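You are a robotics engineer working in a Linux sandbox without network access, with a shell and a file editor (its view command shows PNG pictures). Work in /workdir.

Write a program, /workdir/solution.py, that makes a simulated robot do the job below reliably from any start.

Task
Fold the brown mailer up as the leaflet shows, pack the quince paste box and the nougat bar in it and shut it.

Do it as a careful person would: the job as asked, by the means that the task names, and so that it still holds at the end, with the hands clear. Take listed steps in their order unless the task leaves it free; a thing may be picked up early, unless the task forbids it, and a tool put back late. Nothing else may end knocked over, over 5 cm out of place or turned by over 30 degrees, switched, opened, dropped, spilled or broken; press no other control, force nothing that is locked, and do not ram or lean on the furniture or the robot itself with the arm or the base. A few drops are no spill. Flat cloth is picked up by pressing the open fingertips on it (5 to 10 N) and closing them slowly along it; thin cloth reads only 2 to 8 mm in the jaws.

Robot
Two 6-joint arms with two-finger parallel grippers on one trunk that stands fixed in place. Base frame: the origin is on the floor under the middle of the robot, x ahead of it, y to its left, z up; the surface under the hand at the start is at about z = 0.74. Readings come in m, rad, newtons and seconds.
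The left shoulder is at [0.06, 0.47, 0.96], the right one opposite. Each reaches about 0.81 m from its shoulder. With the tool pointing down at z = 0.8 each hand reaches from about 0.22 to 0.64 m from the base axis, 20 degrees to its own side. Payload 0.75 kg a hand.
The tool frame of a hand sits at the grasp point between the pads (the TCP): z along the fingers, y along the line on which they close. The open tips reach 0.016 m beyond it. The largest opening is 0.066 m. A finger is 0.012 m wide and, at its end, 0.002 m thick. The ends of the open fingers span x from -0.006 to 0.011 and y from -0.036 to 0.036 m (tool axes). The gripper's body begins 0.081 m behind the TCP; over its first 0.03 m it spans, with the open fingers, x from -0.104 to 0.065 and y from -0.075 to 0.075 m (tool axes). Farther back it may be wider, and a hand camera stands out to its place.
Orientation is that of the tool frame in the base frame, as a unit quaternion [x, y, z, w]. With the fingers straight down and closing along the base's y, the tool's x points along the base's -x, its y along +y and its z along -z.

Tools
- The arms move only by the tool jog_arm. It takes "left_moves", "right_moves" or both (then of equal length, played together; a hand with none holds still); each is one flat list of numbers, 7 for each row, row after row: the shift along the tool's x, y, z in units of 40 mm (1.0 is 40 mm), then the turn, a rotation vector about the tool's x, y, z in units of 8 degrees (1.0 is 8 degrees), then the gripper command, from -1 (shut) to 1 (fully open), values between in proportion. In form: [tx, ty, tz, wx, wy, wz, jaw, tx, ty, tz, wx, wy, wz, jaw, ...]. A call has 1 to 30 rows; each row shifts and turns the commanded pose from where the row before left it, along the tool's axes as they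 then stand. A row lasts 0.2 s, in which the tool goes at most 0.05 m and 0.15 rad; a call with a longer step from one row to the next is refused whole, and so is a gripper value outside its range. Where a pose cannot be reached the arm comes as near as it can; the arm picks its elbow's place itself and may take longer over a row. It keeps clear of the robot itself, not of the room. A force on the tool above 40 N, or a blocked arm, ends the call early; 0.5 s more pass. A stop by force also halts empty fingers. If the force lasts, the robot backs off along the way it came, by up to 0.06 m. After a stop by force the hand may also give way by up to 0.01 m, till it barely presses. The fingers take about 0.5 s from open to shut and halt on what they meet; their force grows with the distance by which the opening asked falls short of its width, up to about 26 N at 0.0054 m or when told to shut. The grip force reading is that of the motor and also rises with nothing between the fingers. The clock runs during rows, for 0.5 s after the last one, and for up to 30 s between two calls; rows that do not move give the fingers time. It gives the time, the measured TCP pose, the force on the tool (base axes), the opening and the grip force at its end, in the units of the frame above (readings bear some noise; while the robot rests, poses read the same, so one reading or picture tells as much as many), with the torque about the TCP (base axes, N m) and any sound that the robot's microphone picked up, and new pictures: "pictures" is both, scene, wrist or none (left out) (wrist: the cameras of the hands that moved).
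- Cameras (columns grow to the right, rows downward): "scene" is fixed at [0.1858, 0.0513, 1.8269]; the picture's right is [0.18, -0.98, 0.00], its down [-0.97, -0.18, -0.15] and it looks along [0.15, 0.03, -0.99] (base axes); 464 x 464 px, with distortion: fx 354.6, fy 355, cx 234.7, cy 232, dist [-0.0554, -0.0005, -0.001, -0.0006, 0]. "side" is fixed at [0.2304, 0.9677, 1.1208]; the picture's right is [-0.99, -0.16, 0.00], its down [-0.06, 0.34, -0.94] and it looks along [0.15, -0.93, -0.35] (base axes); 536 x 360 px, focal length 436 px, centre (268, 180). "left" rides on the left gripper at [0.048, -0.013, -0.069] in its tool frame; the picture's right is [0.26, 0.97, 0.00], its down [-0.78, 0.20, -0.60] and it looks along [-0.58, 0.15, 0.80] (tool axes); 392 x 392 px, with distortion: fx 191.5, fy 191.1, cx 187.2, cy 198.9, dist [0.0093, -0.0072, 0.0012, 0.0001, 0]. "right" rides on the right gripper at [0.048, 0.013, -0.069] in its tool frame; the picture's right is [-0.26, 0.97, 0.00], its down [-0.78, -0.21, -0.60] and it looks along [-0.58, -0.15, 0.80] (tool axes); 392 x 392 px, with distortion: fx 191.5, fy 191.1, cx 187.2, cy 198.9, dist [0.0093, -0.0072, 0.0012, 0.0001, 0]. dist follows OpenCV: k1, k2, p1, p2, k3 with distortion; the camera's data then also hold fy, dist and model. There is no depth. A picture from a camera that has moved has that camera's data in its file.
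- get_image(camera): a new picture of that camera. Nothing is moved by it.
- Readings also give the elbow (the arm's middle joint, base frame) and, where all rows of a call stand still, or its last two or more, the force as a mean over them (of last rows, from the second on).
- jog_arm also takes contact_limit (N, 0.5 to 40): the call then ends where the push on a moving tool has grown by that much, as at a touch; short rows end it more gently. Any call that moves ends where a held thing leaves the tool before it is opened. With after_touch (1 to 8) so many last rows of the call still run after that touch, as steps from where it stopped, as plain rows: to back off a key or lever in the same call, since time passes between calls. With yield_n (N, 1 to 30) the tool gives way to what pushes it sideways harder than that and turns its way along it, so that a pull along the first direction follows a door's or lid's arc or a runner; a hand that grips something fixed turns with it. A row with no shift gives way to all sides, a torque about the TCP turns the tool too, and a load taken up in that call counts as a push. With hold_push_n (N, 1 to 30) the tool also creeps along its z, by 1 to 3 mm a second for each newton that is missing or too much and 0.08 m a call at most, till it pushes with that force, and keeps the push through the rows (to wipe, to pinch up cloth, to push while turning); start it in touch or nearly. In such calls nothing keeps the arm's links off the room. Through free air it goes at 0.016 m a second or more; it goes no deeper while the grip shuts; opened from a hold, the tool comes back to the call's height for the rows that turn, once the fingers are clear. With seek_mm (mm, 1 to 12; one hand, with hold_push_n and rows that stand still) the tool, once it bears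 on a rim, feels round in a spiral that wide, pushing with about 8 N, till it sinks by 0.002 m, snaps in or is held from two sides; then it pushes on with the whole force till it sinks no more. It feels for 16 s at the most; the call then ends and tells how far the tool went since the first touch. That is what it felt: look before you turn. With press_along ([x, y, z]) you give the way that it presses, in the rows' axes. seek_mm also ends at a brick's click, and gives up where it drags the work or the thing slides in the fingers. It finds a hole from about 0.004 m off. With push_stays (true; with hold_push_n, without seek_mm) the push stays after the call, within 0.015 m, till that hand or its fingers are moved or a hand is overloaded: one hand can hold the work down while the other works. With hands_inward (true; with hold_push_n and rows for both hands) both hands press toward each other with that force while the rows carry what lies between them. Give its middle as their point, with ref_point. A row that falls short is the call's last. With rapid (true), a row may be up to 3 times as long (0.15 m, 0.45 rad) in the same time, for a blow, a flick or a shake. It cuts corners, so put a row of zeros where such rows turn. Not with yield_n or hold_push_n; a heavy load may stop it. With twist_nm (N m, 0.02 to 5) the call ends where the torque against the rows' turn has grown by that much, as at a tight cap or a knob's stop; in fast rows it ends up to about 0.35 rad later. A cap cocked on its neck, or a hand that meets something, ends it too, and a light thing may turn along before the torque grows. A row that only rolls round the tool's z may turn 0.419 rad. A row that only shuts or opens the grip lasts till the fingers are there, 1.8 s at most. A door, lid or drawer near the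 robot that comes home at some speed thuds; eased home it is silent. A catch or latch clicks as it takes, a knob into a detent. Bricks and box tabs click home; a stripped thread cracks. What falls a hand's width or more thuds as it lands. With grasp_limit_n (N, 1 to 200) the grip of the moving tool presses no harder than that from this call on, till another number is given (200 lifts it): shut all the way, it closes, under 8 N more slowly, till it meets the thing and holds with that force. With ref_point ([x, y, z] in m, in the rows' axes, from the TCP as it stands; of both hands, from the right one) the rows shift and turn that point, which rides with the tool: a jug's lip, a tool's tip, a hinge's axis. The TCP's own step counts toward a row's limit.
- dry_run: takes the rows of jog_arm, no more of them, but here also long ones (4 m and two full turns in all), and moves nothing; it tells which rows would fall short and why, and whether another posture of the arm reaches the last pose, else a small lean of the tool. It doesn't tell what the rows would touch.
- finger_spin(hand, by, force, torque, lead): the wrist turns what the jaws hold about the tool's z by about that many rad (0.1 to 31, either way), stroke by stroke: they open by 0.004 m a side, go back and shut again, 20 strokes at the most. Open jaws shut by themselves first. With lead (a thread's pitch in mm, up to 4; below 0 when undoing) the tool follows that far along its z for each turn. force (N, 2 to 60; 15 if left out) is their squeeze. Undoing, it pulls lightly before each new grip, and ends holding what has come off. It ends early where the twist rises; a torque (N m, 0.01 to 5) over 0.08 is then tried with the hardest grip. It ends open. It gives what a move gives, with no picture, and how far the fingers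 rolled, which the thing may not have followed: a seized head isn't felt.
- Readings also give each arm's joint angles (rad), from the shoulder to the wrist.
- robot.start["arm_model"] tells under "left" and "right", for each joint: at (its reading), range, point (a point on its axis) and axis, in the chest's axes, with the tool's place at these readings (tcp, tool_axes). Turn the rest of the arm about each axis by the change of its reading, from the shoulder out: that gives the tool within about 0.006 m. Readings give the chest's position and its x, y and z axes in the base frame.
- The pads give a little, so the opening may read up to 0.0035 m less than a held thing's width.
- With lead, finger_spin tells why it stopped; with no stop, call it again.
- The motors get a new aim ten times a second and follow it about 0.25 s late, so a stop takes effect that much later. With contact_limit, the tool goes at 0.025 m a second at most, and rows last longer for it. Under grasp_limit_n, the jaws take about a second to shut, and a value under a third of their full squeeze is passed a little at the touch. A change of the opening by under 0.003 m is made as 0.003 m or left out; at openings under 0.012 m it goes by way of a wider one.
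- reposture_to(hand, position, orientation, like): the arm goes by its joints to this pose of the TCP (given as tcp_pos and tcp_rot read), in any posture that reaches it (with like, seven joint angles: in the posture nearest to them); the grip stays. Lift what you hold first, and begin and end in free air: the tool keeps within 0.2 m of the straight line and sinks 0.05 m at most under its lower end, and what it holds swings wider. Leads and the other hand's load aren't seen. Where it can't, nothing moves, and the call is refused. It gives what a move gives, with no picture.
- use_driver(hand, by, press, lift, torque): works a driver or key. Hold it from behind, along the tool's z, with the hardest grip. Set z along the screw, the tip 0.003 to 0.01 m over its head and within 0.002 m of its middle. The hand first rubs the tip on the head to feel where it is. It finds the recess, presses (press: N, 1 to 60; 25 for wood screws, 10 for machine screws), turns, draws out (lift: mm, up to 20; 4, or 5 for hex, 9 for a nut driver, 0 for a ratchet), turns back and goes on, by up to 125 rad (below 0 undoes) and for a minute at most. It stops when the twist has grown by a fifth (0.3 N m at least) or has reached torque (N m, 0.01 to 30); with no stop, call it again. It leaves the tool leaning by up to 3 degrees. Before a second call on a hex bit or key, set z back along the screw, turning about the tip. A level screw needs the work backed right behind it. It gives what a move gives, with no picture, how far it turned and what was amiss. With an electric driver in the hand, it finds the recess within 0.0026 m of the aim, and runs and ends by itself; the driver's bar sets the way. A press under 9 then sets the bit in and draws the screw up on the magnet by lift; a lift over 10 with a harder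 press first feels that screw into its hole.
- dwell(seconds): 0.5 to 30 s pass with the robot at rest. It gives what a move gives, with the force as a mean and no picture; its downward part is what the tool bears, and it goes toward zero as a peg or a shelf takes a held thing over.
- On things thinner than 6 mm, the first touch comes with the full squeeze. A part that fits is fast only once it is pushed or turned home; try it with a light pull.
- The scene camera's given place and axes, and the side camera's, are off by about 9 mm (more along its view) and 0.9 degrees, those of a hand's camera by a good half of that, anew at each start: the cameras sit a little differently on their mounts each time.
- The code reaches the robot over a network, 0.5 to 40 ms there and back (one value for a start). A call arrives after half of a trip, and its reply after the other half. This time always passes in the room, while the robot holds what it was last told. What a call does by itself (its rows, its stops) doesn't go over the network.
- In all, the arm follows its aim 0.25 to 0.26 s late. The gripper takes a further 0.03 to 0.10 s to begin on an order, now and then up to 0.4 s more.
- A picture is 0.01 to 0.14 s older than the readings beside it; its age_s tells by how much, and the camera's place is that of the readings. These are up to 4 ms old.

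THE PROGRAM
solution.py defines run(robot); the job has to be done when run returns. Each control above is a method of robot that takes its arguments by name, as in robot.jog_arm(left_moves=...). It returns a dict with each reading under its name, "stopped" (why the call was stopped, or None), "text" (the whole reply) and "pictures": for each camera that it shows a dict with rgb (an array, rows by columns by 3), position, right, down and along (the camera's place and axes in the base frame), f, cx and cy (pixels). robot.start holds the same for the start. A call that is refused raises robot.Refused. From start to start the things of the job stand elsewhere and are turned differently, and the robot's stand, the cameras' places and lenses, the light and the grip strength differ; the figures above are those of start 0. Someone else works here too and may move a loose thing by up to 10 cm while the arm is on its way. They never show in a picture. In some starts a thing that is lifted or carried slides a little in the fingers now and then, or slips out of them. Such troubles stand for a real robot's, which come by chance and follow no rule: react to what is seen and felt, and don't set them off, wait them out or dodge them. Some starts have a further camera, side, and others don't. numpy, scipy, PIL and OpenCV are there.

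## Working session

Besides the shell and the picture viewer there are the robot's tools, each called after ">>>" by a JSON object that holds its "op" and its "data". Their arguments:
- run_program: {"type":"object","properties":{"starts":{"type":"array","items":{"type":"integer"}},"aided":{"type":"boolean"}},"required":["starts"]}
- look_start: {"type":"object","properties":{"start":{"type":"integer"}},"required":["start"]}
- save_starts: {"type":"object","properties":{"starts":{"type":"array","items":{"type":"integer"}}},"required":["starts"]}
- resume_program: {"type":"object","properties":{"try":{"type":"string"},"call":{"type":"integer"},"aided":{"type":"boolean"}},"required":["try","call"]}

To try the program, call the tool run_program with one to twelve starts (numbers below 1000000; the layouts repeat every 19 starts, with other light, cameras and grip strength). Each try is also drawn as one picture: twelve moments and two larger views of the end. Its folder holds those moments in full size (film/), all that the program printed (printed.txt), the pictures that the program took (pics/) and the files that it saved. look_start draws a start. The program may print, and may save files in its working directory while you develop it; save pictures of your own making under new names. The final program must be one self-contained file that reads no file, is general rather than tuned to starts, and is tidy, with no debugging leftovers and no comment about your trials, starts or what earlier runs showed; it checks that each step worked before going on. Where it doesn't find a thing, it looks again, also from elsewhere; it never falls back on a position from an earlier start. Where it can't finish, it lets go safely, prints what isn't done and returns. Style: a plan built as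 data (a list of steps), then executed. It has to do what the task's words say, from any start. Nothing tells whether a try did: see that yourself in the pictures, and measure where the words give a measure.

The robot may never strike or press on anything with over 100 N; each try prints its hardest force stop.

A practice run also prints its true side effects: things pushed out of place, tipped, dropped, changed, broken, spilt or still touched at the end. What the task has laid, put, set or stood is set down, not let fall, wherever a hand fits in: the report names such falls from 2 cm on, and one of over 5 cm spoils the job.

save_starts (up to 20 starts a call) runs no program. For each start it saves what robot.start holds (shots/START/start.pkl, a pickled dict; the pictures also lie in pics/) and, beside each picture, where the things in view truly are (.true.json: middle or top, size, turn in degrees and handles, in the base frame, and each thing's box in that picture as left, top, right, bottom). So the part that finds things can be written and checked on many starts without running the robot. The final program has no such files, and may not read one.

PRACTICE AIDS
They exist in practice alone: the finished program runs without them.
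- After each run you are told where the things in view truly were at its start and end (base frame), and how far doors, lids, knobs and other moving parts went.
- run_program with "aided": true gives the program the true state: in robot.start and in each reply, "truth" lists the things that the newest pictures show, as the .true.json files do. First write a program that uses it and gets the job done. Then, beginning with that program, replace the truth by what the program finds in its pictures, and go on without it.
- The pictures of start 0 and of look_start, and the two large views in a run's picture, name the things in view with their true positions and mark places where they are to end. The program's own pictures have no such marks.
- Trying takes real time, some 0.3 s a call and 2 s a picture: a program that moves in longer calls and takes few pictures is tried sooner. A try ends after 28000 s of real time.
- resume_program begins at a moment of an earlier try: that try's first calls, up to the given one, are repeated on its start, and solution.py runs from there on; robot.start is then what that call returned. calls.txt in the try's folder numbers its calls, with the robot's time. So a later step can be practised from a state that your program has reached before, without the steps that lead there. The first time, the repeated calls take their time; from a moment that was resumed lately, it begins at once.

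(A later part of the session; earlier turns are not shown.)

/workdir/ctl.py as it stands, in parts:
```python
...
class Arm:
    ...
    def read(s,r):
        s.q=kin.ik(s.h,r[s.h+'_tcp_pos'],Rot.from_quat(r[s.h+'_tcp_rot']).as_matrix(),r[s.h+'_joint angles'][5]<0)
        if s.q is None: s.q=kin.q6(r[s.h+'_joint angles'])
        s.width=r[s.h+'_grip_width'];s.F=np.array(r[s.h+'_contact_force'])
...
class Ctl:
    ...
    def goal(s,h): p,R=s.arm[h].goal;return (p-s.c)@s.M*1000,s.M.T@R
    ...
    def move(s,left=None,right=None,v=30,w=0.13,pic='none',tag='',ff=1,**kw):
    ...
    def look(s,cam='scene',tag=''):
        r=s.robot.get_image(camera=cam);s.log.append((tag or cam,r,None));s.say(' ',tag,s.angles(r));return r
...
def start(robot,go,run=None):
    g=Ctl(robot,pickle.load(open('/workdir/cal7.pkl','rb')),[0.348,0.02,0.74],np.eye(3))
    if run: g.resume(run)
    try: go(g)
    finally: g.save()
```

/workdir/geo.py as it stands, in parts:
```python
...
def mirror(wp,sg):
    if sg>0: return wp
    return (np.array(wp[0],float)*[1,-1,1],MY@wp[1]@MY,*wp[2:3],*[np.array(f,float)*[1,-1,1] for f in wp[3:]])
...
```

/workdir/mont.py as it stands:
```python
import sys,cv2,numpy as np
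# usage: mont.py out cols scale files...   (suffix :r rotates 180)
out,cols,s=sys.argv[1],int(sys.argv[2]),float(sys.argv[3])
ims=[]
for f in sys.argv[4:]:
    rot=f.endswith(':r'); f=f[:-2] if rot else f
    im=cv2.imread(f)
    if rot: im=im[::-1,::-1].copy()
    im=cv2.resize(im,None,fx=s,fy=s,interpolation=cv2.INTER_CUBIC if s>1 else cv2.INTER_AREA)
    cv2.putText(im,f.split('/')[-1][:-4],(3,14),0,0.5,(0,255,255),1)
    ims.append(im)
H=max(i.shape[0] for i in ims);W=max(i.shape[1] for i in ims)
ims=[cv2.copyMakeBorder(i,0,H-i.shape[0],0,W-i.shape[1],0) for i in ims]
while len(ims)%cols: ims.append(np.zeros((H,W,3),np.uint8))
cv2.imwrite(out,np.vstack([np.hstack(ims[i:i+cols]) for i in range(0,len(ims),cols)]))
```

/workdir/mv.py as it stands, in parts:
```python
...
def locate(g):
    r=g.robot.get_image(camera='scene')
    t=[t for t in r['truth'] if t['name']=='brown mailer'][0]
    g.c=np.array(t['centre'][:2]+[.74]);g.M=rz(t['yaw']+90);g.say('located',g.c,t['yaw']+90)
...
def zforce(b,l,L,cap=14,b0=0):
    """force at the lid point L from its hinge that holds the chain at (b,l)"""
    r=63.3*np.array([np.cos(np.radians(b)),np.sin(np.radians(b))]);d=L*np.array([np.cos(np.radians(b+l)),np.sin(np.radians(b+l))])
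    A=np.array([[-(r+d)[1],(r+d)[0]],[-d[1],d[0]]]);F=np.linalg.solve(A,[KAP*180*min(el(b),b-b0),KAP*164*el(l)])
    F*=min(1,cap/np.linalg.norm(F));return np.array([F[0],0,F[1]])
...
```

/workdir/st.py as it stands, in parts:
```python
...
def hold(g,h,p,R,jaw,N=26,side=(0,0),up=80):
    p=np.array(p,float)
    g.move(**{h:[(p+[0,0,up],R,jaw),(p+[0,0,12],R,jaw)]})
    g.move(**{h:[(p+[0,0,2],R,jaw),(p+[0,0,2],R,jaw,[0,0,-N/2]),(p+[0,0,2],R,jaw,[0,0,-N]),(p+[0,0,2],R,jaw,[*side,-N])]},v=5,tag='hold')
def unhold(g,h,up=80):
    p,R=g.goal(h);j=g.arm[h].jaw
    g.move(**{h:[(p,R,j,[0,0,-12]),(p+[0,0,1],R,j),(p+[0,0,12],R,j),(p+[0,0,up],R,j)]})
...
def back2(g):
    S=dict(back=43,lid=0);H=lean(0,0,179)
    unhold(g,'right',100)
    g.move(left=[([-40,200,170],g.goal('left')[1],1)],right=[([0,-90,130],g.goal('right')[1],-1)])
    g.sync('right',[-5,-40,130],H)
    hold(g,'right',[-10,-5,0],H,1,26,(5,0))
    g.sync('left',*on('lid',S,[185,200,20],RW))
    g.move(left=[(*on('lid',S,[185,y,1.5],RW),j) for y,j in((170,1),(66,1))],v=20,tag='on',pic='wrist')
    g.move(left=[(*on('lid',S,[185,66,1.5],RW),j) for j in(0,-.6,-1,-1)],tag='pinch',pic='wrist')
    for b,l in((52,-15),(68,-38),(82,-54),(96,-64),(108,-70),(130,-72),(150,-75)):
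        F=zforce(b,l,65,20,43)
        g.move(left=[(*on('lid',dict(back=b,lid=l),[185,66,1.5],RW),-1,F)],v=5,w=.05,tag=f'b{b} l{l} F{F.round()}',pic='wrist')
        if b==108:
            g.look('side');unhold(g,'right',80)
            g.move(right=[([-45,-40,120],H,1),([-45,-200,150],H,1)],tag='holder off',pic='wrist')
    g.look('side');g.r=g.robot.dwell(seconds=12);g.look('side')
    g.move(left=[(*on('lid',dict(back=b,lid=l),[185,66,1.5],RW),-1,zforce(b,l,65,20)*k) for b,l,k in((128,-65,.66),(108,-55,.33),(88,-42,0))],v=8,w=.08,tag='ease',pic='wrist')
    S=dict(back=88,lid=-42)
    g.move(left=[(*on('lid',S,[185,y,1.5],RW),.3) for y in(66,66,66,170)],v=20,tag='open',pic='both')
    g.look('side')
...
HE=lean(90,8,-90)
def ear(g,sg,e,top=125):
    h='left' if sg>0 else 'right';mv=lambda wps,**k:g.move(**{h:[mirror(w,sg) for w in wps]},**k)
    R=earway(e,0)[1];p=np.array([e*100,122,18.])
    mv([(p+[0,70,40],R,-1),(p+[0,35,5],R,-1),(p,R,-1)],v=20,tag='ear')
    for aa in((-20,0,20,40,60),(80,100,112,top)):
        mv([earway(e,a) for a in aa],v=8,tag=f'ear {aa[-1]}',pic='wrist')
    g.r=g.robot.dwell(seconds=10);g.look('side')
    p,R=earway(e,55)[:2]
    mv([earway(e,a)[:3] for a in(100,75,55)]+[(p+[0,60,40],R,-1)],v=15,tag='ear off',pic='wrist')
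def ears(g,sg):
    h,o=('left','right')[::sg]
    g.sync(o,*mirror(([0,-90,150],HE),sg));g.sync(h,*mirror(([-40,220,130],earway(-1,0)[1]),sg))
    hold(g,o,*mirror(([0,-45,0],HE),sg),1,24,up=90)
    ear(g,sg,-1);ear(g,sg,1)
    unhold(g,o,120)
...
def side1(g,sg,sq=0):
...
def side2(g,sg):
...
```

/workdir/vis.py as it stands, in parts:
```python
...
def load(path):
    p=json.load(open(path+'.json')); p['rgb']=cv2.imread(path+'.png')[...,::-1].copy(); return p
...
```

```bash
cd /workdir && python3 - <<'E'
s=open('/workdir/st.py').read()
s=s.replace("""(108,-70),(130,-72),(150,-75)):
        F=zforce(b,l,65,20,43)""","""(108,-70),(130,-72),(146,-76),(158,-80)):
        F=zforce(b,l,65,20,43)*(.75 if b<110 else 1)
        if b>140: F=np.array([-2,0,-22-(b>150)*4.])""")
s=s.replace("""for b,l,k in((128,-65,.66),(108,-55,.33),(88,-42,0))],v=8,w=.08,tag='ease',pic='wrist')
    S=dict(back=88,lid=-42)""","""for b,l,k in((140,-74,.9),(128,-66,.66),(108,-56,.33),(92,-46,0))],v=8,w=.08,tag='ease',pic='wrist')
    S=dict(back=92,lid=-46)""")
open('/workdir/st.py','w').write(s)
E
cat > solution.py <<'E'
import sys; sys.path.insert(0,'/workdir')
from st import *
def run(robot): start(robot,go,'027_start7')
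def go(g):
    locate(g)
    back2(g);locate(g)
    ears(g,-1);locate(g);ears(g,1);locate(g)
    side1(g,1,1);side2(g,1)
    unhold(g,'right',120);locate(g)
E
```

```text
(no output)
```

>>> {"op": "resume_program", "data": {"try": "027_start7", "call": 45, "aided": true}}

```text
start 7: the program crashed; ended at 245 s after 57 calls; force stops 1, the hardest at 40 N; side effects: gift box is still touched; picture: runs/033_start7/film.png
truly, at the start (base frame, m): brown mailer middle [0.348, 0.02, 0.741], turned -90.0 degrees; quince paste box middle [0.379, -0.353, 0.749], turned -91.0 degrees; brown mailer inside top [0.352, 0.02, 0.743], turned -90.0 degrees; nougat bar middle [0.384, 0.422, 0.749], turned 41.0 degrees; brown mailer left inner wall middle [0.348, 0.214, 0.741], turned to 0.0 degrees (shut 90.0, open 0.0); brown mailer left wall top middle [0.348, 0.18, 0.741], turned to 0.0 degrees (shut 90.0, open 0.0); brown mailer left back ear middle [0.435, 0.135, 0.741], turned to 0.0 degrees (shut 90.0, open 0.0); brown mailer left outer wall middle [0.348, 0.145, 0.741], turned to -0.0 degrees (shut 90.0, open 0.0); brown mailer left lid wing middle [0.523, 0.125, 0.741], turned to 0.0 degrees (shut 90.0, open 0.0); brown mailer left front ear middle [0.261, 0.135, 0.741], turned to -0.0 degrees (shut 90.0, open 0.0); brown mailer back wall middle [0.436, 0.02, 0.741], turned to -0.0 degrees (shut 90.0, open 0.0); brown mailer right front ear middle [0.261, -0.095, 0.741], turned to -0.0 degrees (shut 90.0, open 0.0); brown mailer right outer wall middle [0.348, -0.105, 0.741], turned to -0.0 degrees (shut 90.0, open 0.0); brown mailer lid middle [0.522, 0.02, 0.741], turned to -0.0 degrees (shut 90.0, open 0.0); brown mailer right wall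 top middle [0.348, -0.14, 0.741], turned to 0.0 degrees (shut 90.0, open 0.0); brown mailer front wall middle [0.26, 0.02, 0.741], turned to 0.0 degrees (shut 90.0, open 0.0)
truly, at the end (base frame, m): brown mailer middle [0.386, 0.013, 0.741], turned -91.0 degrees; quince paste box middle [0.379, -0.353, 0.749], turned -91.0 degrees; brown mailer inside top [0.39, 0.013, 0.743], turned -91.0 degrees; nougat bar middle [0.384, 0.422, 0.749], turned 41.0 degrees; brown mailer left back ear middle [0.442, 0.126, 0.772], turned to 16.3 degrees (shut 90.0, open 0.0); brown mailer left wall top middle [0.39, 0.173, 0.742], turned to 0.0 degrees (shut 90.0, open 0.0); brown mailer left outer wall middle [0.389, 0.138, 0.742], turned to 0.3 degrees (shut 90.0, open 0.0); brown mailer right front ear middle [0.348, -0.081, 0.774], turned to 77.9 degrees (shut 90.0, open 0.0); brown mailer right back ear middle [0.42, -0.083, 0.774], turned to 77.7 degrees (shut 90.0, open 0.0); brown mailer left inner wall middle [0.391, 0.207, 0.742], turned to -0.0 degrees (shut 90.0, open 0.0); brown mailer right outer wall middle [0.383, -0.112, 0.742], turned to 0.5 degrees (shut 90.0, open 0.0); brown mailer front wall middle [0.326, 0.014, 0.773], turned to 83.5 degrees (shut 90.0, open 0.0); brown mailer back wall middle [0.447, 0.011, 0.773], turned to 83.2 degrees (shut 90.0, open 0.0); brown mailer left front ear middle [0.353, 0.108, 0.774], turned to 79.0 degrees (shut 90.0, open 0.0); brown mailer left lid wing middle [0.496, 0.115, 0.839], turned to 10.3 degrees (shut 90.0, open 0.0); brown mailer right wall top middle [0.382, -0.147, 0.742], turned to -0.1 degrees (shut 90.0, open 0.0)
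truly, parts that move: brown mailer left inner wall turns from 90 (shut) to 0 (open) degrees: 0 at the start, 0 to 0 on the way, -0 at the end; brown mailer left wall top turns from 90 (shut) to 0 (open) degrees: 0 at the start, -0.1 to 0 on the way, 0 at the end; brown mailer left back ear turns from 90 (shut) to 0 (open) degrees: 0 at the start, -78.8 to 17.9 on the way, 16.3 at the end; brown mailer left outer wall turns from 90 (shut) to 0 (open) degrees: -0 at the start, -0 to 0.9 on the way, 0.3 at the end; brown mailer left lid wing turns from 90 (shut) to 0 (open) degrees: 0 at the start, 0 to 46.5 on the way, 10.3 at the end; brown mailer left front ear turns from 90 (shut) to 0 (open) degrees: -0 at the start, -40.5 to 133.4 on the way, 79 at the end; brown mailer back wall turns from 90 (shut) to 0 (open) degrees: -0 at the start, -0.1 to 162.8 on the way, 83.2 at the end; brown mailer right front ear turns from 90 (shut) to 0 (open) degrees: -0 at the start, -40.5 to 131.8 on the way, 77.9 at the end
Traceback (most recent call last):
  File "solution.py", line 3, in run
    def run(robot): start(robot,go,'027_start7')
                    ~~~~~^^^^^^^^^^^^^^^^^^^^^^^
  File "/workdir/ctl.py", line 102, in start
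    try: go(g)
         ~~^^^
  File "solution.py", line 7, in go
    ears(g,-1);locate(g);ears(g,1);locate(g)
                         ~~~~^^^^^
  File "/workdir/st.py", line 110, in ears
    ear(g,sg,-1);ear(g,sg,1)
                 ~~~^^^^^^^^
  File "/workdir/st.py", line 102, in ear
    mv([earway(e,a) for a in aa],v=8,tag=f'ear {aa[-1]}',pic='wrist')
    ~~^^^^^^^^^^^^^^^^^^^^^^^^^^^^^^^^^^^^^^^^^^^^^^^^^^^^^^^^^^^^^^^
  File "/workdir/st.py", line 98, in <lambda>
    h='left' if sg>0 else 'right';mv=lambda wps,**k:g.move(**{h:[mirror(w,sg) for w in wps]},**k)
                                                    ~~~~~~^^^^^^^^^^^^^^^^^^^^^^^^^^^^^^^^^^^^^^^
  File "/workdir/ctl.py", line 69, in move
    if not kw: raise RuntimeError('stopped')
               ^^^^^^^^^^^^^^^^^^^^^^^^^^^^^
RuntimeError: stopped
```

```bash
cd /workdir && cat runs/033_start7/out.txt | sed 's/LLW=[0-9]*//; s/ t0//' | grep -v sync | cut -c1-170
```

```text
103 resumed after ease L[-14, 36, 128] e[-0.3, -0.6, 0.8] F[-1, 0, -4] R[57, -58, 4] e[-1.3, 1.1, 2.5] F[7, -1, 30] | M[29, 0, 0] y-2 BW=43 FW=89 LFE=-20 RFE=-20
located [0.377 0.02  0.74 ] -2.0
105  R[31, -58, 103] e[-0.1, 0.7, 0.9] F[1, 0, -3] | M[0, 0, 0] y-2 BW=43 FW=89 LFE=-20 RFE=-20
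106  L[-40, 199, 169] e[-0.2, -0.9, -1.0] F[4, -4, -1] R[0, -90, 130] e[0.5, 0.3, -0.4] F[6, 5, 0] | M[0, 0, 0] y-2 BW=43 FW=89 LFE=-20 RFE=-20
112  R[-12, -4, 12] e[-2.2, 0.9, 0.2] F[2, 2, 1] | M[0, 0, 0] y-2 BW=43 FW=89 LFE=-20 RFE=-20
114 hold R[-12, -5, 1] e[-1.9, 0.4, -0.7] F[3, 12, 32] | M[0, 0, 0] y-2 BW=43 FW=89 LFE=-20 RFE=-20
118 on L[150, 66, 87] e[-0.5, 0.5, -1.8] F[-8, 3, 3] | M[0, 0, 0] y-2 BW=43 FW=89 LFE=-20  RFE=-20
120 pinch L[151, 66, 87] e[0.6, 0.2, -2.1] F[-7, 4, 3] | M[0, 0, 0] y-2 BW=43 FW=89 LFE=-20  RFE=-20
121 b52 l-15 F[-10.   0. -10.] L[147, 66, 90] e[-0.5, 0.2, -0.4] F[14, -2, 1] | M[0, 0, 0] y-2 BW=51 FW=89 L=-12 LFE=-20  RFE=-20
122 b68 l-38 F[-8.  0. -8.] L[136, 66, 93] e[-1.0, 0.4, 0.5] F[14, -2, 1] | M[0, 0, 0] y-2 BW=68 FW=89 L=-35 LFE=-20  RFE=-20
123 b82 l-54 F[-8.  0. -8.] L[121, 66, 94] e[-2.1, 0.0, -0.3] F[12, -4, 1] | M[0, 0, 0] y-2 BW=84 FW=89 L=-54 LFE=-20  RFE=-20
125 b96 l-64 F[-8.  0. -9.] L[103, 66, 98] e[-2.1, -0.1, -1.5] F[11, -3, 0] | M[0, 0, 0] y-2 BW=98 FW=89 L=-66 LFE=-20  RFE=-20
126 b108 l-70 F[ -7.   0. -10.] L[85, 66, 99] e[-3.8, -0.1, -3.2] F[11, -2, 0] | M[0, 0, 0] y-2 BW=112 FW=89 L=-74 LFE=-20  RFE=-20
   M[0, 0, 0] y-2 BW=112 FW=89 L=-74 LFE=-20  RFE=-20
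128  R[-11, -3, 83] e[-1.3, 1.6, 0.9] F[0, -1, -3] | M[-7, -1, 0] y-2 BW=108 FW=89 L=-71 LFE=-20  RFE=-20
130 holder off R[-44, -199, 150] e[1.0, 0.6, -0.2] F[4, 5, 0] | M[-8, -1, 0] y-2 BW=108 L=-71 LFE=-20  RFE=-20
132 b130 l-72 F[ -4.   0. -16.] L[42, 64, 99] e[-8.8, -1.8, -6.7] F[5, -2, 4] | M[-8, -1, 0] y-2 BW=135 FW=89 L=-80 LFE=-20  RFE=-20
134 b146 l-76 F[ -2.   0. -22.] L[24, 65, 100] e[-2.1, -1.3, 2.0] F[6, -4, 12] | M[-8, -1, 1] y-2 BW=142 FW=89 L=-73 LBE=-8 LFE=-20  RFE=-20
135 b158 l-80 F[ -2.   0. -26.] L[14, 64, 97] e[2.3, -1.7, 8.1] F[4, -2, 30] | M[-8, -1, 0] y-2 BW=147 FW=89 L=-72 LBE=-20 LFE=-20  RFE=-20
   M[-8, -1, 0] y-2 BW=147 FW=89 L=-72 LBE=-20 LFE=-20  RFE=-20
   M[-8, -1, 0] y-2 BW=163 FW=89 L=-86 LBE=-79 LFE=-20  RFE=-20
151 ease L[99, 65, 110] e[-0.8, -0.5, -1.6] F[-6, 2, 2] | M[5, -6, 2] y0 t1 BW=95 L=-49 LBE=-44  RFE=-20
154 open L[99, 170, 113] e[-0.3, -0.0, 0.8] F[6, -2, -5] | M[5, -6, 0] y0 L=-49 LBE=-44  RFE=-20
   M[5, -6, 0] y0 L=-49 LBE=-44  RFE=-20
located [0.382 0.014 0.74 ] 0.0
162  L[0, 45, 12] e[-0.2, -0.4, -0.5] F[2, -1, 2] | M0 BW=88 FW=87 L=-49 LBE=-44 LFE=-20  RFE=-20
163 hold L[0, 45, 2] e[-0.2, 0.1, -0.1] F[5, -4, 28] | M0 BW=87 FW=86 L=-49 LBE=-44 LFE=-20  RFE=-20
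166 ear R[-100, -122, 17] e[-0.1, 0.1, -1.0] F[-2, -3, 2] | M[0, 1, 0] y0 BW=87 FW=86 L=-49 LBE=-44 LFE=-20  RFE=-20
168 ear 60 R[-26, -114, 19] e[0.7, 0.8, 0.5] F[-3, -4, 3] | M[0, 1, 0] y0 BW=87 FW=86 L=-49 LBE=-44 LFE=-20 RBE=-44 RFE=60
171 ear 125 R[-27, -68, 18] e[-3.8, 3.4, -0.0] F[-3, -4, 2] | M[0, 1, 0] y0 BW=87 FW=83 L=-49 LBE=-44 LFE=-20 RBE=-44 RFE=131
   M[0, 1, 0] y0 BW=87 FW=83 L=-49 LBE=-44 LFE=-20 RBE=-44 RFE=132
184 ear off R[-29, -178, 58] e[0.2, 0.3, 0.1] F[4, 3, -4] | M[0, 1, 0] y0 BW=87 FW=83 L=-49 LBE=-44 LFE=-20 RBE=-44 RFE=78
187 ear R[101, -123, 18] e[0.9, -1.2, -0.1] F[-5, -3, 2] | M[0, 1, 0] y0 BW=87 FW=83 L=-49 LBE=-44 LFE=-20 RBE=-45
190 ear 60 R[28, -114, 19] e[-1.5, 1.4, 0.5] F[4, 2, -4] | M[1, 2, 0] y1 BW=83 FW=83 LBE=-44 LFE=-20 RBE=59 RFE=78
192 ear 125 R[28, -69, 21] e[1.7, 2.2, 3.0] F[-4, -5, 3] | M[1, 2, 0] y1 BW=82 FW=83 LBE=-44 LFE=-20 RBE=128 RFE=78
   M[1, 2, 0] y1 BW=82 FW=83 LBE=-44 LFE=-20 RBE=132 RFE=78
205 ear off R[33, -178, 57] e[0.4, -0.1, -0.8] F[5, 4, -4] | M[1, 2, 0] y1 BW=82 FW=83 LBE=-44 LFE=-20 RBE=78 RFE=78
207  L[1, 44, 124] e[0.6, -0.8, 2.1] F[-1, 1, -3] | M[0, 2, 0] y1 BW=82 FW=83 L=-49 LBE=-44 LFE=-20  RBE=78 RFE=78
located [0.382 0.016 0.74 ] 1.0
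216  R[-1, -45, 11] e[-1.1, -0.1, -0.7] F[2, 2, 2] | M[0, 0, 0] y1 BW=82 FW=83 L=-49 LFE=-20 RBE=78 RFE=78
218 hold R[-1, -45, 2] e[-1.0, 0.3, 0.4] F[4, 4, 26] | M[0, 1, 0] y1 BW=82 FW=83 L=-49 LFE=-20 RBE=78 RFE=78
220 ear L[-100, 122, 17] e[0.1, 0.1, -0.9] F[-3, 4, 3] | M[0, 1, 0] y1 BW=82 FW=83 L=-49 LFE=-20 RBE=78 RFE=78
223 ear 60 L[-27, 113, 18] e[-0.1, -1.8, 0.2] F[-4, 5, 2] | M[0, 1, 0] y1 BW=82 FW=86 LBE=-44 LFE=59 RBE=78 RFE=78
226 ear 125 L[-26, 68, 18] e[-2.7, -3.6, -0.5] F[-3, 3, 2] | M[0, 1, 0] y1 BW=82 FW=84 LBE=-44 LFE=133 RBE=78 RFE=78
   M[0, 0, 0] y1 BW=82 FW=84 LBE=-44 LFE=133 RBE=78 RFE=78
239 ear off L[-31, 177, 58] e[-1.6, -0.7, 0.5] F[4, -2, -4] | M[0, 0, 0] y1 BW=82 FW=84 LBE=-44 LFE=79 RBE=78 RFE=78
242 ear L[104, 124, 18] e[3.6, 2.5, 0.5] F[-3, 5, 3] | M[0, 0, 0] y1 BW=83 FW=84 LBE=-50  RBE=78 RFE=78
245 ear 60 L[48, 138, 21] e[18.4, 22.3, 3.3] F[-3, 2, 1] STOP stopped in row 10 (right hand): the force on the tool passed its limit at 40 N (the readings are fro | M[4, 
```

```bash
cd /workdir && grep -n "23[89]\.\|15[34]\." runs/033_start7/calls.txt; python3 - <<'E'
s=open('/workdir/st.py').read()
s=s.replace("p=np.array([e*100,122,18.])","p=np.array([(-102,126)[e>0],(120,113)[e>0],17.])")
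s=s.replace("hold(g,o,*mirror(([0,-45,0],HE),sg),1,24,up=90)","hold(g,o,*mirror(([0,-45,0],HE),sg),1,20,up=90)")
open('/workdir/st.py','w').write(s)
E
cat > solution.py <<'E'
import sys; sys.path.insert(0,'/workdir')
from st import *
def run(robot): start(robot,go,'033_start7')
def go(g):
    locate(g)
    ear(g,1,1);unhold(g,'right',120);locate(g)
    side1(g,1,1);side2(g,1)
    unhold(g,'right',120);locate(g)
E
```

```text
70:70 154.1 s jog_arm
71:71 154.2 s get_image
72:72 154.2 s get_image
100:100 238.9 s jog_arm
```

>>> {"op": "resume_program", "data": {"try": "033_start7", "call": 100, "aided": true}}

```text
start 7: the program ran to its end; ended at 332 s after 57 calls; force stops 0; side effects: none; picture: runs/034_start7/film.png
truly, at the start (base frame, m): brown mailer middle [0.348, 0.02, 0.741], turned -90.0 degrees; quince paste box middle [0.379, -0.353, 0.749], turned -91.0 degrees; brown mailer inside top [0.352, 0.02, 0.743], turned -90.0 degrees; nougat bar middle [0.384, 0.422, 0.749], turned 41.0 degrees; brown mailer left inner wall middle [0.348, 0.214, 0.741], turned to 0.0 degrees (shut 90.0, open 0.0); brown mailer left wall top middle [0.348, 0.18, 0.741], turned to 0.0 degrees (shut 90.0, open 0.0); brown mailer left back ear middle [0.435, 0.135, 0.741], turned to 0.0 degrees (shut 90.0, open 0.0); brown mailer left outer wall middle [0.348, 0.145, 0.741], turned to -0.0 degrees (shut 90.0, open 0.0); brown mailer left lid wing middle [0.523, 0.125, 0.741], turned to 0.0 degrees (shut 90.0, open 0.0); brown mailer left front ear middle [0.261, 0.135, 0.741], turned to -0.0 degrees (shut 90.0, open 0.0); brown mailer back wall middle [0.436, 0.02, 0.741], turned to -0.0 degrees (shut 90.0, open 0.0); brown mailer right front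 ear middle [0.261, -0.095, 0.741], turned to -0.0 degrees (shut 90.0, open 0.0); brown mailer right outer wall middle [0.348, -0.105, 0.741], turned to -0.0 degrees (shut 90.0, open 0.0); brown mailer lid middle [0.522, 0.02, 0.741], turned to -0.0 degrees (shut 90.0, open 0.0); brown mailer right wall top middle [0.348, -0.14, 0.741], turned to 0.0 degrees (shut 90.0, open 0.0); brown mailer front wall middle [0.26, 0.02, 0.741], turned to 0.0 degrees (shut 90.0, open 0.0)
truly, at the end (base frame, m): brown mailer middle [0.381, 0.015, 0.741], turned -89.0 degrees; quince paste box middle [0.379, -0.353, 0.749], turned -91.0 degrees; brown mailer inside top [0.385, 0.015, 0.743], turned -89.0 degrees; nougat bar middle [0.384, 0.422, 0.749], turned 41.0 degrees; brown mailer left inner wall middle [0.379, 0.123, 0.812], turned to 70.9 degrees (shut 90.0, open 0.0); brown mailer left wall top middle [0.379, 0.149, 0.794], turned to 28.3 degrees (shut 90.0, open 0.0); brown mailer left front ear middle [0.344, 0.108, 0.774], turned to 81.4 degrees (shut 90.0, open 0.0); brown mailer left outer wall middle [0.379, 0.129, 0.766], turned to 50.7 degrees (shut 90.0, open 0.0); brown mailer left lid wing middle [0.484, 0.121, 0.841], turned to 10.2 degrees (shut 90.0, open 0.0); brown mailer right back ear middle [0.417, -0.08, 0.774], turned to 77.7 degrees (shut 90.0, open 0.0); brown mailer right front ear middle [0.346, -0.08, 0.774], turned to 77.9 degrees (shut 90.0, open 0.0); brown mailer lid middle [0.488, 0.016, 0.838], turned to -46.0 degrees (shut 90.0, open 0.0); brown mailer right lid wing middle [0.489, -0.089, 0.838], turned to 0.3 degrees (shut 90.0, open 0.0); brown mailer back wall middle [0.441, 0.016, 0.773], turned to 83.5 degrees (shut 90.0, open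 0.0); brown mailer front wall middle [0.321, 0.015, 0.773], turned to 83.6 degrees (shut 90.0, open 0.0); brown mailer right outer wall middle [0.382, -0.11, 0.742], turned to 0.1 degrees (shut 90.0, open 0.0)
truly, parts that move: brown mailer left inner wall turns from 90 (shut) to 0 (open) degrees: 0 at the start, 0 to 126.5 on the way, 70.9 at the end; brown mailer left wall top turns from 90 (shut) to 0 (open) degrees: 0 at the start, -0.1 to 58.7 on the way, 28.3 at the end; brown mailer left back ear turns from 90 (shut) to 0 (open) degrees: 0 at the start, -78.8 to 133.7 on the way, 81.4 at the end; brown mailer left outer wall turns from 90 (shut) to 0 (open) degrees: -0 at the start, -0.1 to 90.6 on the way, 50.7 at the end; brown mailer left lid wing turns from 90 (shut) to 0 (open) degrees: 0 at the start, 0 to 10.6 on the way, 10.2 at the end; brown mailer left front ear turns from 90 (shut) to 0 (open) degrees: -0 at the start, -19.9 to 133.4 on the way, 81.4 at the end; brown mailer back wall turns from 90 (shut) to 0 (open) degrees: -0 at the start, -0 to 162.8 on the way, 83.5 at the end; brown mailer right front ear turns from 90 (shut) to 0 (open) degrees: -0 at the start, -19.9 to 131.8 on the way, 77.9 at the end
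```

```bash
cd /workdir && cat runs/034_start7/out.txt | sed 's/LLW=[0-9]*//; s/ t0//; s/RBE=[0-9]* RFE=[0-9]*//' | grep -v "sync\|lift\|^  " | cut -c1-150
```

```text
239 resumed after ear off L[0, 173, 58] e[-1.5, -0.7, 0.4] F[3, -3, -4] R[34, -49, 3] e[-1.1, -0.1, 0.7] F[2, 2, 29] | M[34, -4, 0] y1 BW=82 FW=84 LBE
located [0.382 0.016 0.74 ] 1.0
242 ear L[126, 113, 16] e[0.1, 0.3, -1.0] F[-6, 3, 1] | M[0, 0, 0] y1 BW=82 FW=84 L=-49 LBE=-44  
246 ear 60 L[28, 113, 19] e[-1.5, -2.0, 0.7] F[5, -2, -3] | M[0, 0, 0] y1 BW=87 FW=84 LBE=60 LFE=79  
248 ear 125 L[27, 69, 20] e[1.1, -2.6, 2.0] F[-4, 5, 3] | M[0, 0, 0] y1 BW=81 FW=84 LBE=130 LFE=79  
261 ear off L[31, 177, 57] e[-1.4, -1.0, -0.8] F[4, -2, -4] | M[0, 0, 0] y1 BW=81 FW=84 LBE=79 LFE=79  
263  R[2, -45, 123] e[1.7, 0.2, 0.8] F[-1, 0, -4] | M[-1, -1, 0] y1 BW=81 FW=84 L=-49 LBE=79 LFE=79  
located [0.381 0.015 0.74 ] 1.0
266  R[0, -46, 12] e[-0.4, -1.0, -0.3] F[3, 1, 2] | M[0, 0, 0] y1 BW=81 FW=84 LBE=79 LFE=79  
267 hold R[-1, -45, 2] e[-0.8, -0.3, 0.4] F[4, -1, 34] | M[0, 1, 0] y1 BW=81 FW=84 LBE=79 LFE=79  
271 ready L[-62, 46, 44] e[-0.3, 0.5, -0.5] F[1, -2, 2] | M[0, 1, 0] y1 BW=81 FW=84 L=-49 LBE=79 LFE=79 
273 push L[-36, 46, 51] e[-1.0, -0.3, -1.2] F[-5, 5, 2] | M[0, 1, 0] y1 BW=81 FW=89 L=-49 LBE=79 LFE=79 
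274 off L[-49, 45, 141] e[0.3, -0.8, 0.8] F[1, 1, -4] | M[0, 1, 0] y1 BW=81 FW=89 L=-49 LBE=79 LFE=79 
276  L[-1, 198, 170] e[-1.4, -1.6, 0.4] F[6, -2, 0] | M[0, 1, 0] y1 BW=81 FW=89 L=-49 LBE=79 LFE=79  
280 on L[120, 72, 98] e[-1.3, -0.3, -1.0] F[-5, 3, 4] | M[0, 1, 0] y1 BW=81 FW=89 L=-49 LBE=79  
282 pinch L[122, 71, 98] e[0.2, -1.1, -1.0] F[-3, 3, 2] | M[0, 1, 0] y1 BW=81 FW=89 L=-48 LBE=79  
284 square L[100, 71, 110] e[-1.4, -0.8, -0.8] F[9, -3, -6] | M[0, 1, 0] y1 BW=92 FW=89 L=-46 LBE=79  
286 open L[101, 170, 112] e[-0.4, -0.2, 1.2] F[6, -1, -4] | M[0, 1, 0] y1 BW=92 FW=89 L=-46 LBE=79 LFE=79  
290  L[-1, 196, 15] e[-1.1, -0.7, 0.2] F[2, -1, 2] | M[0, 1, 0] y1 BW=92 FW=89 L=-46 LBE=79 LFE=79 
294 in L[1, 190, 2] e[0.9, 2.0, 0.9] F[-6, 12, 13] | M[0, 1, 0] y1 BW=92 FW=89 L=-46 LBE=79 LFE=79 
302 off L[0, 215, 72] e[0.4, 0.8, -0.3] F[4, -3, -3] | M[0, 1, 0] y1 BW=92 FW=89 L=-46 LBE=79 LIW=24 LWT=1 
304 ready L[1, 239, 8] e[1.0, 0.5, -0.2] F[-4, 1, 3] | M[0, 1, 0] y1 BW=92 FW=89 L=-46 LIW=24 LWT=1 
306 under L[0, 213, 5] e[0.1, 0.0, -0.8] F[-3, 1, 3] | M[0, 1, 0] y1 BW=92 FW=89 L=-46 LBE=79 LFE=79 LIW=24 LWT=1 
308 roll (8, 34, 42, 0, 42) L[1, 202, 31] e[1.1, -0.6, 0.6] F[0, 1, -5] | M[0, 1, 0] y1 BW=92 FW=89 L=-46 LBE=79 LFE=79 LIW=32 LOW=6 LWT=4 
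309 roll (17, 41, 42, 0, 42) L[1, 189, 52] e[0.9, 0.8, -0.4] F[-1, 1, -4] | M[0, 1, 0] y1 BW=90 FW=89 L=-46 LBE=79 LFE=79 LIW=38 LOW=13 LWT=7 
311 roll (28, 46, 46, 0, 42) L[1, 167, 71] e[0.9, 0.9, -0.3] F[0, 2, -3] | M[0, 1, 0] y1 BW=88 FW=88 LBE=79 LFE=79 LIW=45  LOW=23 LWT=10 
312 roll (40, 50, 52, 25, 40) L[-1, 154, 74] e[-0.8, -0.2, 0.3] F[1, 0, 2] | M[0, 1, 0] y1 BW=86 FW=86 LBE=80 LFE=80 LIW=45  LOW=38 LWT=10 
313 roll (55, 55, 60, 50, 38) L[0, 132, 71] e[0.4, -1.2, 1.1] F[-4, 3, 4] | M[0, 1, 0] y1 BW=84 FW=84 LBE=84 LFE=84 LIW=42  LOW=58 LWT=10 
315 roll (70, 62, 62, 47, 36) L[-1, 103, 73] e[-0.9, -2.0, 2.8] F[-4, 3, 4] | M[0, 1, 0] y1 BW=84 FW=84 LBE=87 LFE=87 LIW=41  LOW=76 LWT=9 
316 roll (80, 74, 48, 46, 35) L[0, 86, 71] e[0.3, -2.1, 3.4] F[-2, 3, -3] | M[0, 1, 0] y1 BW=84 FW=84 LBE=90 LFE=90 LIW=41  LOW=90 LWT=10 
318 roll (88, 90, 30, 44, 35) L[1, 76, 64] e[1.2, -2.5, 3.0] F[-4, 4, 4] | M[0, 1, 0] y1 BW=84 FW=84 LBE=90 LFE=90 LIW=56  LOW=90 LWT=25 
319 roll (90, 112, 12, 39, 35) L[2, 74, 58] e[1.8, -2.3, 3.8] F[-5, 8, 5] | M[0, 1, 0] y1 BW=84 FW=84 LBE=91 LFE=91 LIW=67  LOW=90 LWT=37 
320 roll (90, 135, 0, 33, 36) L[2, 77, 50] e[1.6, -2.6, 5.0] F[-3, 7, 4] | M[0, 1, 0] y1 BW=83 FW=84 LBE=92 LFE=92 LIW=88  LOW=91 LWT=38 
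322 squeeze 26 L[2, 81, 33] e[2.1, -0.5, 1.1] F[-1, 3, 4] | M[0, 1, 0] y1 BW=83 FW=83 LBE=90 LFE=90 LIW=122  LOW=90 LWT=31 
324 squeeze 18 L[2, 84, 31] e[2.2, -1.1, 2.8] F[3, -1, 4] | M[0, 1, 0] y1 BW=83 FW=83 LBE=90 LFE=90 LIW=126  LOW=90 LWT=38 
325 squeeze 12 L[2, 86, 30] e[2.3, -2.3, 4.2] F[3, -2, -4] | M[0, 1, 0] y1 BW=83 FW=84 LBE=90 LFE=90 LIW=124  LOW=90 LWT=47 
327 squeeze 4 L[2, 89, 30] e[2.3, -4.0, 3.9] F[4, -5, -5] | M[0, 1, 0] y1 BW=84 FW=84 LBE=90 LFE=90 LIW=122  LOW=90 LWT=57 
328 squeeze 4 L[2, 89, 30] e[2.2, -3.9, 3.9] F[4, -7, -7] | M[0, 1, 0] y1 BW=84 FW=84 LBE=90 LFE=90 LIW=121  LOW=90 LWT=59 
330 open L[0, 88, 112] e[-0.4, -0.7, 1.8] F[-1, 0, -4] | M[0, 1, 0] y1 BW=84 FW=84 LBE=81 LFE=82 LIW=71  LOW=51 LWT=28 
332  R[1, -45, 123] e[0.7, 0.4, 1.2] F[0, -1, -3] | M[0, 0, 0] y1 BW=84 FW=84 L=-46 LBE=81 LFE=81 LIW=71  LOW=51 LWT=28 
located [0.381 0.015 0.74 ] 1.0
```

```bash
cd /workdir && python3 - <<'E'
import pickle,numpy as np
for run in ('034','032'):
  L=pickle.load(open(f'runs/{run}_start7/log.pkl','rb'))
  for tag,r,a in L:
    if a and (tag.startswith(('lift','off','roll','squee','open'))) and r['clock']>293:
        T={t['name'][13:]:t['now'] for t in r['truth'] if 'now' in t}
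        print(run,tag[:14].ljust(14),[T.get('left '+k) for k in('outer wall','wall top','inner wall')],'w %.1f cmd %.1f gf %.1f'%(r['left_grip_width']*1000,33*(a['left']['jaw']+1),r['left_grasp_force']),r['left_contact_force'],[l for l in r['text'].split('\n') if 'ound' in l or 'click' in l])
E
python3 mont.py v/a.png 3 1.3 $(ls runs/034_start7/pics/*_left.png | tail -9 | sed -n '1p;3p;4p;5p;7p;8p')
```

```text
034 lift 5         [1.1, 0.9, 0.8] w 66.1 cmd 66.0 gf 1.3 [-5.9, 13.4, 1.9] []
034 lift 15        [-0.0, 7.0, 7.3] w 66.1 cmd 66.0 gf 1.3 [-3.3, 12.1, -2.7] []
034 lift 30        [-0.0, 13.1, 14.5] w 66.1 cmd 66.0 gf 1.2 [-3.3, 13.2, 1.2] []
034 lift 45        [-0.1, 10.0, 36.3] w 66.1 cmd 66.0 gf 1.0 [1.7, 6.9, 7.2] []
034 lift 60        [-0.1, 9.3, 53.3] w 66.1 cmd 66.0 gf 1.0 [2.7, 0.8, 5.1] []
034 off            [0.0, 1.0, 23.6] w 65.8 cmd 66.0 gf 0.0 [4.4, -3.4, -2.6] []
034 roll (8, 34, 4 [5.5, 4.5, 32.3] w 0.0 cmd 0.0 gf 24.3 [-0.2, 0.8, -5.0] []
034 roll (17, 41,  [13.1, 7.0, 37.5] w 0.0 cmd 0.0 gf 24.5 [-1.3, 1.0, -4.3] []
034 roll (28, 46,  [23.1, 9.9, 44.6] w 0.0 cmd 0.0 gf 24.9 [-0.5, 1.9, -3.4] []
034 roll (40, 50,  [38.4, 10.1, 45.2] w 24.8 cmd 25.0 gf 0.0 [0.6, 0.5, 2.1] []
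034 roll (55, 55,  [57.7, 9.5, 42.5] w 50.0 cmd 50.0 gf 0.1 [-4.0, 3.1, 4.4] []
034 roll (70, 62,  [76.5, 8.7, 40.6] w 46.9 cmd 47.0 gf 0.4 [-3.7, 3.4, 3.8] []
034 roll (80, 74,  [90.4, 9.8, 40.8] w 46.9 cmd 46.0 gf 0.1 [-2.0, 2.6, -2.7] []
034 roll (88, 90,  [90.4, 25.4, 56.5] w 43.7 cmd 44.0 gf 0.4 [-4.5, 4.2, 3.6] []
034 roll (90, 112, [90.4, 37.4, 66.6] w 39.2 cmd 39.0 gf 0.6 [-4.8, 7.7, 5.1] []
034 roll (90, 135, [90.6, 37.9, 87.5] w 33.6 cmd 33.0 gf 1.5 [-3.2, 7.1, 4.0] []
034 squeeze 26     [90.0, 30.8, 121.9] w 24.8 cmd 26.0 gf 1.3 [-0.9, 3.1, 3.8] []
034 squeeze 18     [90.4, 38.3, 126.5] w 17.1 cmd 18.0 gf 4.1 [3.1, -1.3, 3.8] []
034 squeeze 12     [90.4, 46.6, 124.5] w 12.9 cmd 12.0 gf 7.6 [2.6, -2.2, -3.9] []
034 squeeze 4      [90.5, 57.4, 121.9] w 8.4 cmd 4.0 gf 18.5 [4.2, -4.6, -5.2] []
034 squeeze 4      [90.4, 58.7, 120.8] w 8.0 cmd 4.0 gf 18.0 [3.5, -6.6, -6.8] []
034 open           [50.9, 28.3, 71.0] w 33.3 cmd 33.0 gf 0.0 [-1.2, 0.0, -3.7] []
032 lift 5         [1.5, 1.0, 0.8] w 66.1 cmd 66.0 gf 1.5 [-6.3, 13.0, 1.8] []
032 lift 15        [-0.0, 6.8, 7.1] w 66.1 cmd 66.0 gf 1.5 [-2.6, 13.1, -3.1] []
032 lift 30        [-0.0, 13.6, 14.9] w 66.1 cmd 66.0 gf 1.0 [-2.2, 13.6, -0.2] []
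032 lift 45        [-0.0, 12.9, 37.6] w 66.1 cmd 66.0 gf 1.3 [4.7, 1.5, -0.5] []
032 lift 60        [6.3, 11.8, 43.3] w 66.1 cmd 66.0 gf 0.9 [4.1, -1.6, -1.4] []
032 off            [0.4, 1.1, 19.5] w 65.8 cmd 66.0 gf 0.1 [5.4, -3.8, -2.7] []
032 roll (8, 34, 4 [5.7, 5.4, 29.0] w 0.0 cmd 0.0 gf 22.5 [2.0, 0.6, -3.0] []
032 roll (17, 41,  [12.9, None, 35.5] w 0.0 cmd 0.0 gf 22.6 [0.6, 1.0, -4.4] []
032 roll (28, 46,  [24.7, None, 39.3] w 0.0 cmd 0.0 gf 22.8 [-0.2, 2.3, -4.2] []
032 roll (40, 50,  [43.0, 9.4, 35.1] w 24.8 cmd 25.0 gf 0.1 [-1.3, 1.2, 2.2] []
032 roll (55, 55,  [62.8, 8.1, 32.3] w 49.7 cmd 50.0 gf 0.1 [-3.4, 3.5, 3.0] []
032 roll (70, 62,  [81.8, 6.6, 29.1] w 46.9 cmd 47.0 gf 0.1 [-4.4, 3.4, 3.9] []
032 roll (80, 74,  [90.5, 11.7, 36.8] w 46.5 cmd 46.0 gf 0.0 [-1.3, 4.4, -2.8] []
032 roll (88, 90,  [90.6, 34.0, 45.0] w 43.7 cmd 44.0 gf 0.0 [-3.5, 4.6, 4.1] []
032 roll (90, 112, [90.5, 53.5, 48.4] w 38.8 cmd 39.0 gf 0.1 [-4.8, 6.8, 5.6] []
032 roll (90, 135, [91.0, 56.8, 65.0] w 33.3 cmd 33.0 gf 1.4 [-4.4, 7.3, 6.0] []
032 squeeze 26     [90.9, 47.2, 95.9] w 26.9 cmd 26.0 gf 6.1 [0.9, 3.9, 13.1] []
032 squeeze 18     [90.4, 41.8, 108.4] w 22.0 cmd 18.0 gf 18.4 [-0.4, 2.5, 17.2] []
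032 squeeze 12     [89.4, 41.3, 112.1] w 19.9 cmd 12.0 gf 26.6 [3.2, -2.1, 6.7] []
032 squeeze 4      [89.6, 41.2, 114.6] w 18.5 cmd 4.0 gf 29.5 [4.5, -6.5, 5.2] []
032 squeeze 4      [89.6, 41.7, 114.8] w 18.2 cmd 4.0 gf 28.6 [5.8, -5.4, 5.5] []
032 open           [50.9, None, 64.2] w 32.9 cmd 33.0 gf 0.1 [-0.1, 0.3, -3.4] []
```

View /workdir/v/a.png

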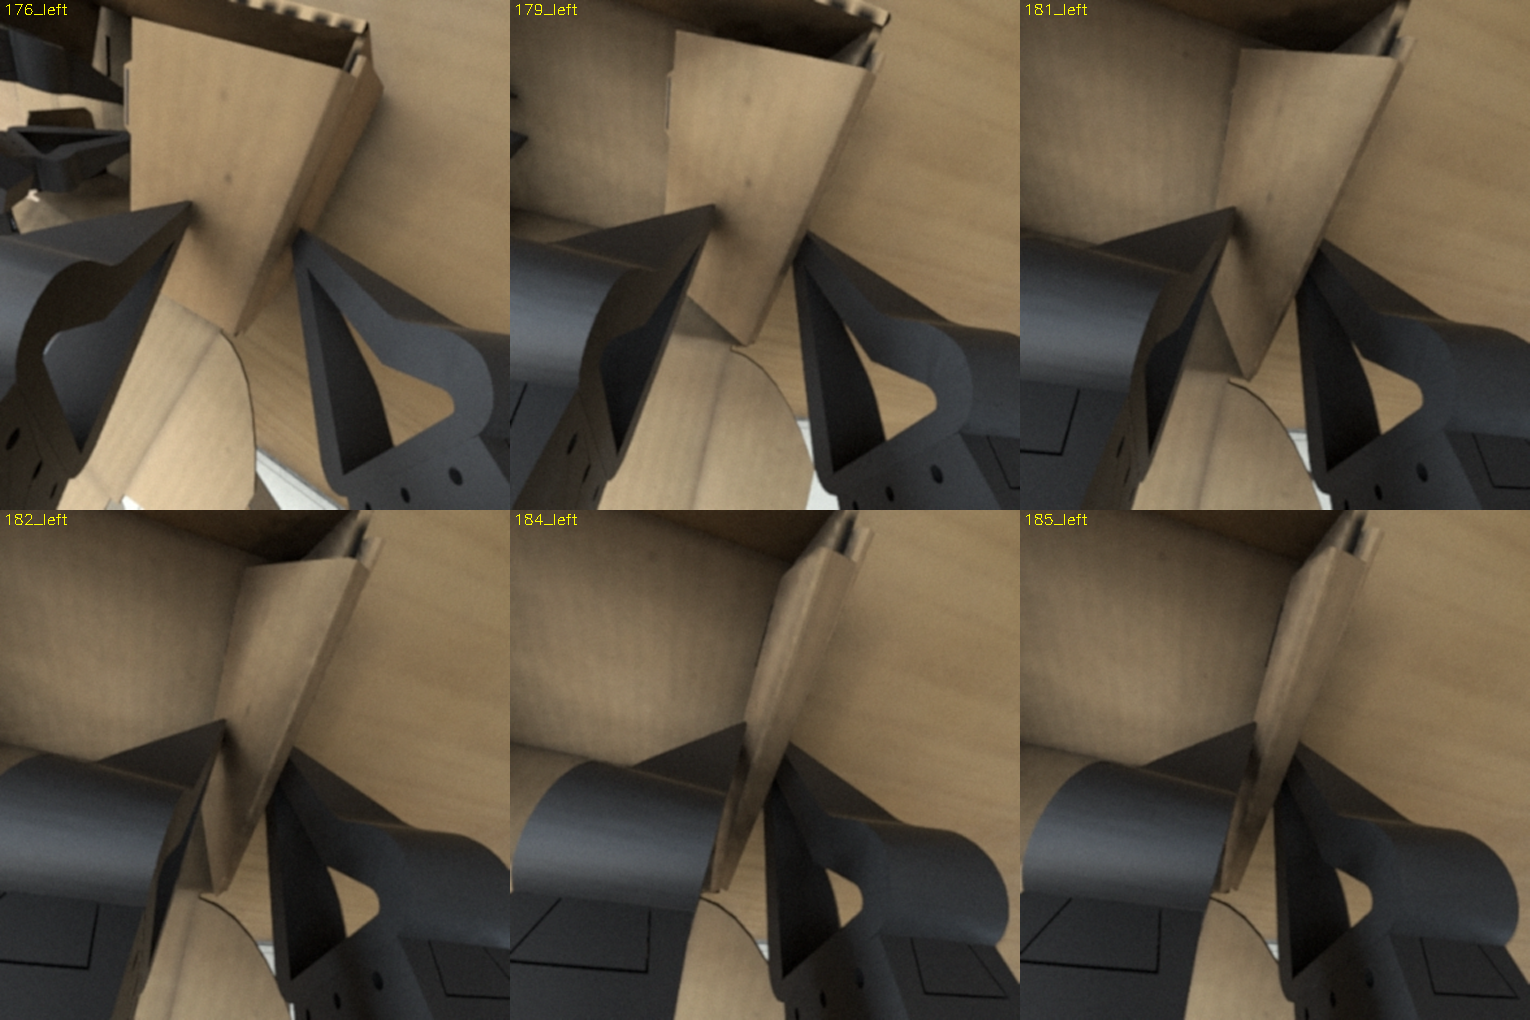

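```bash
cd /workdir
grep -n " 32[0-9]\." runs/034_start7/calls.txt
cat > solution.py <<'E'
import sys; sys.path.insert(0,'/workdir')
from st import *
def run(robot): start(robot,go,'034_start7')
def go(g):
    locate(g)
    p,R=g.goal('left')
    for dz,F in((0,0),(3,8),(5,14),(7,20),(9,25),(12,28)):
        g.move(left=[(p-Z*dz,R,-1,[0,0,-F])]*3,v=6,tag=f'down {dz} {F}',pic='wrist');g.say('   width',g.arm['left'].width,g.r['text'][-200:].replace('\n',';'))
    g.move(left=[([0,89,22],D,0)]*3+[([0,89,110],D,0)],v=15,tag='open',pic='wrist');g.look('side')
E
```

```text
146:146 320.5 s jog_arm
147:147 320.5 s get_image
148:148 322.4 s jog_arm
149:149 323.9 s jog_arm
150:150 325.4 s jog_arm
151:151 326.9 s jog_arm
152:152 327.8 s jog_arm
153:153 327.9 s get_image
```

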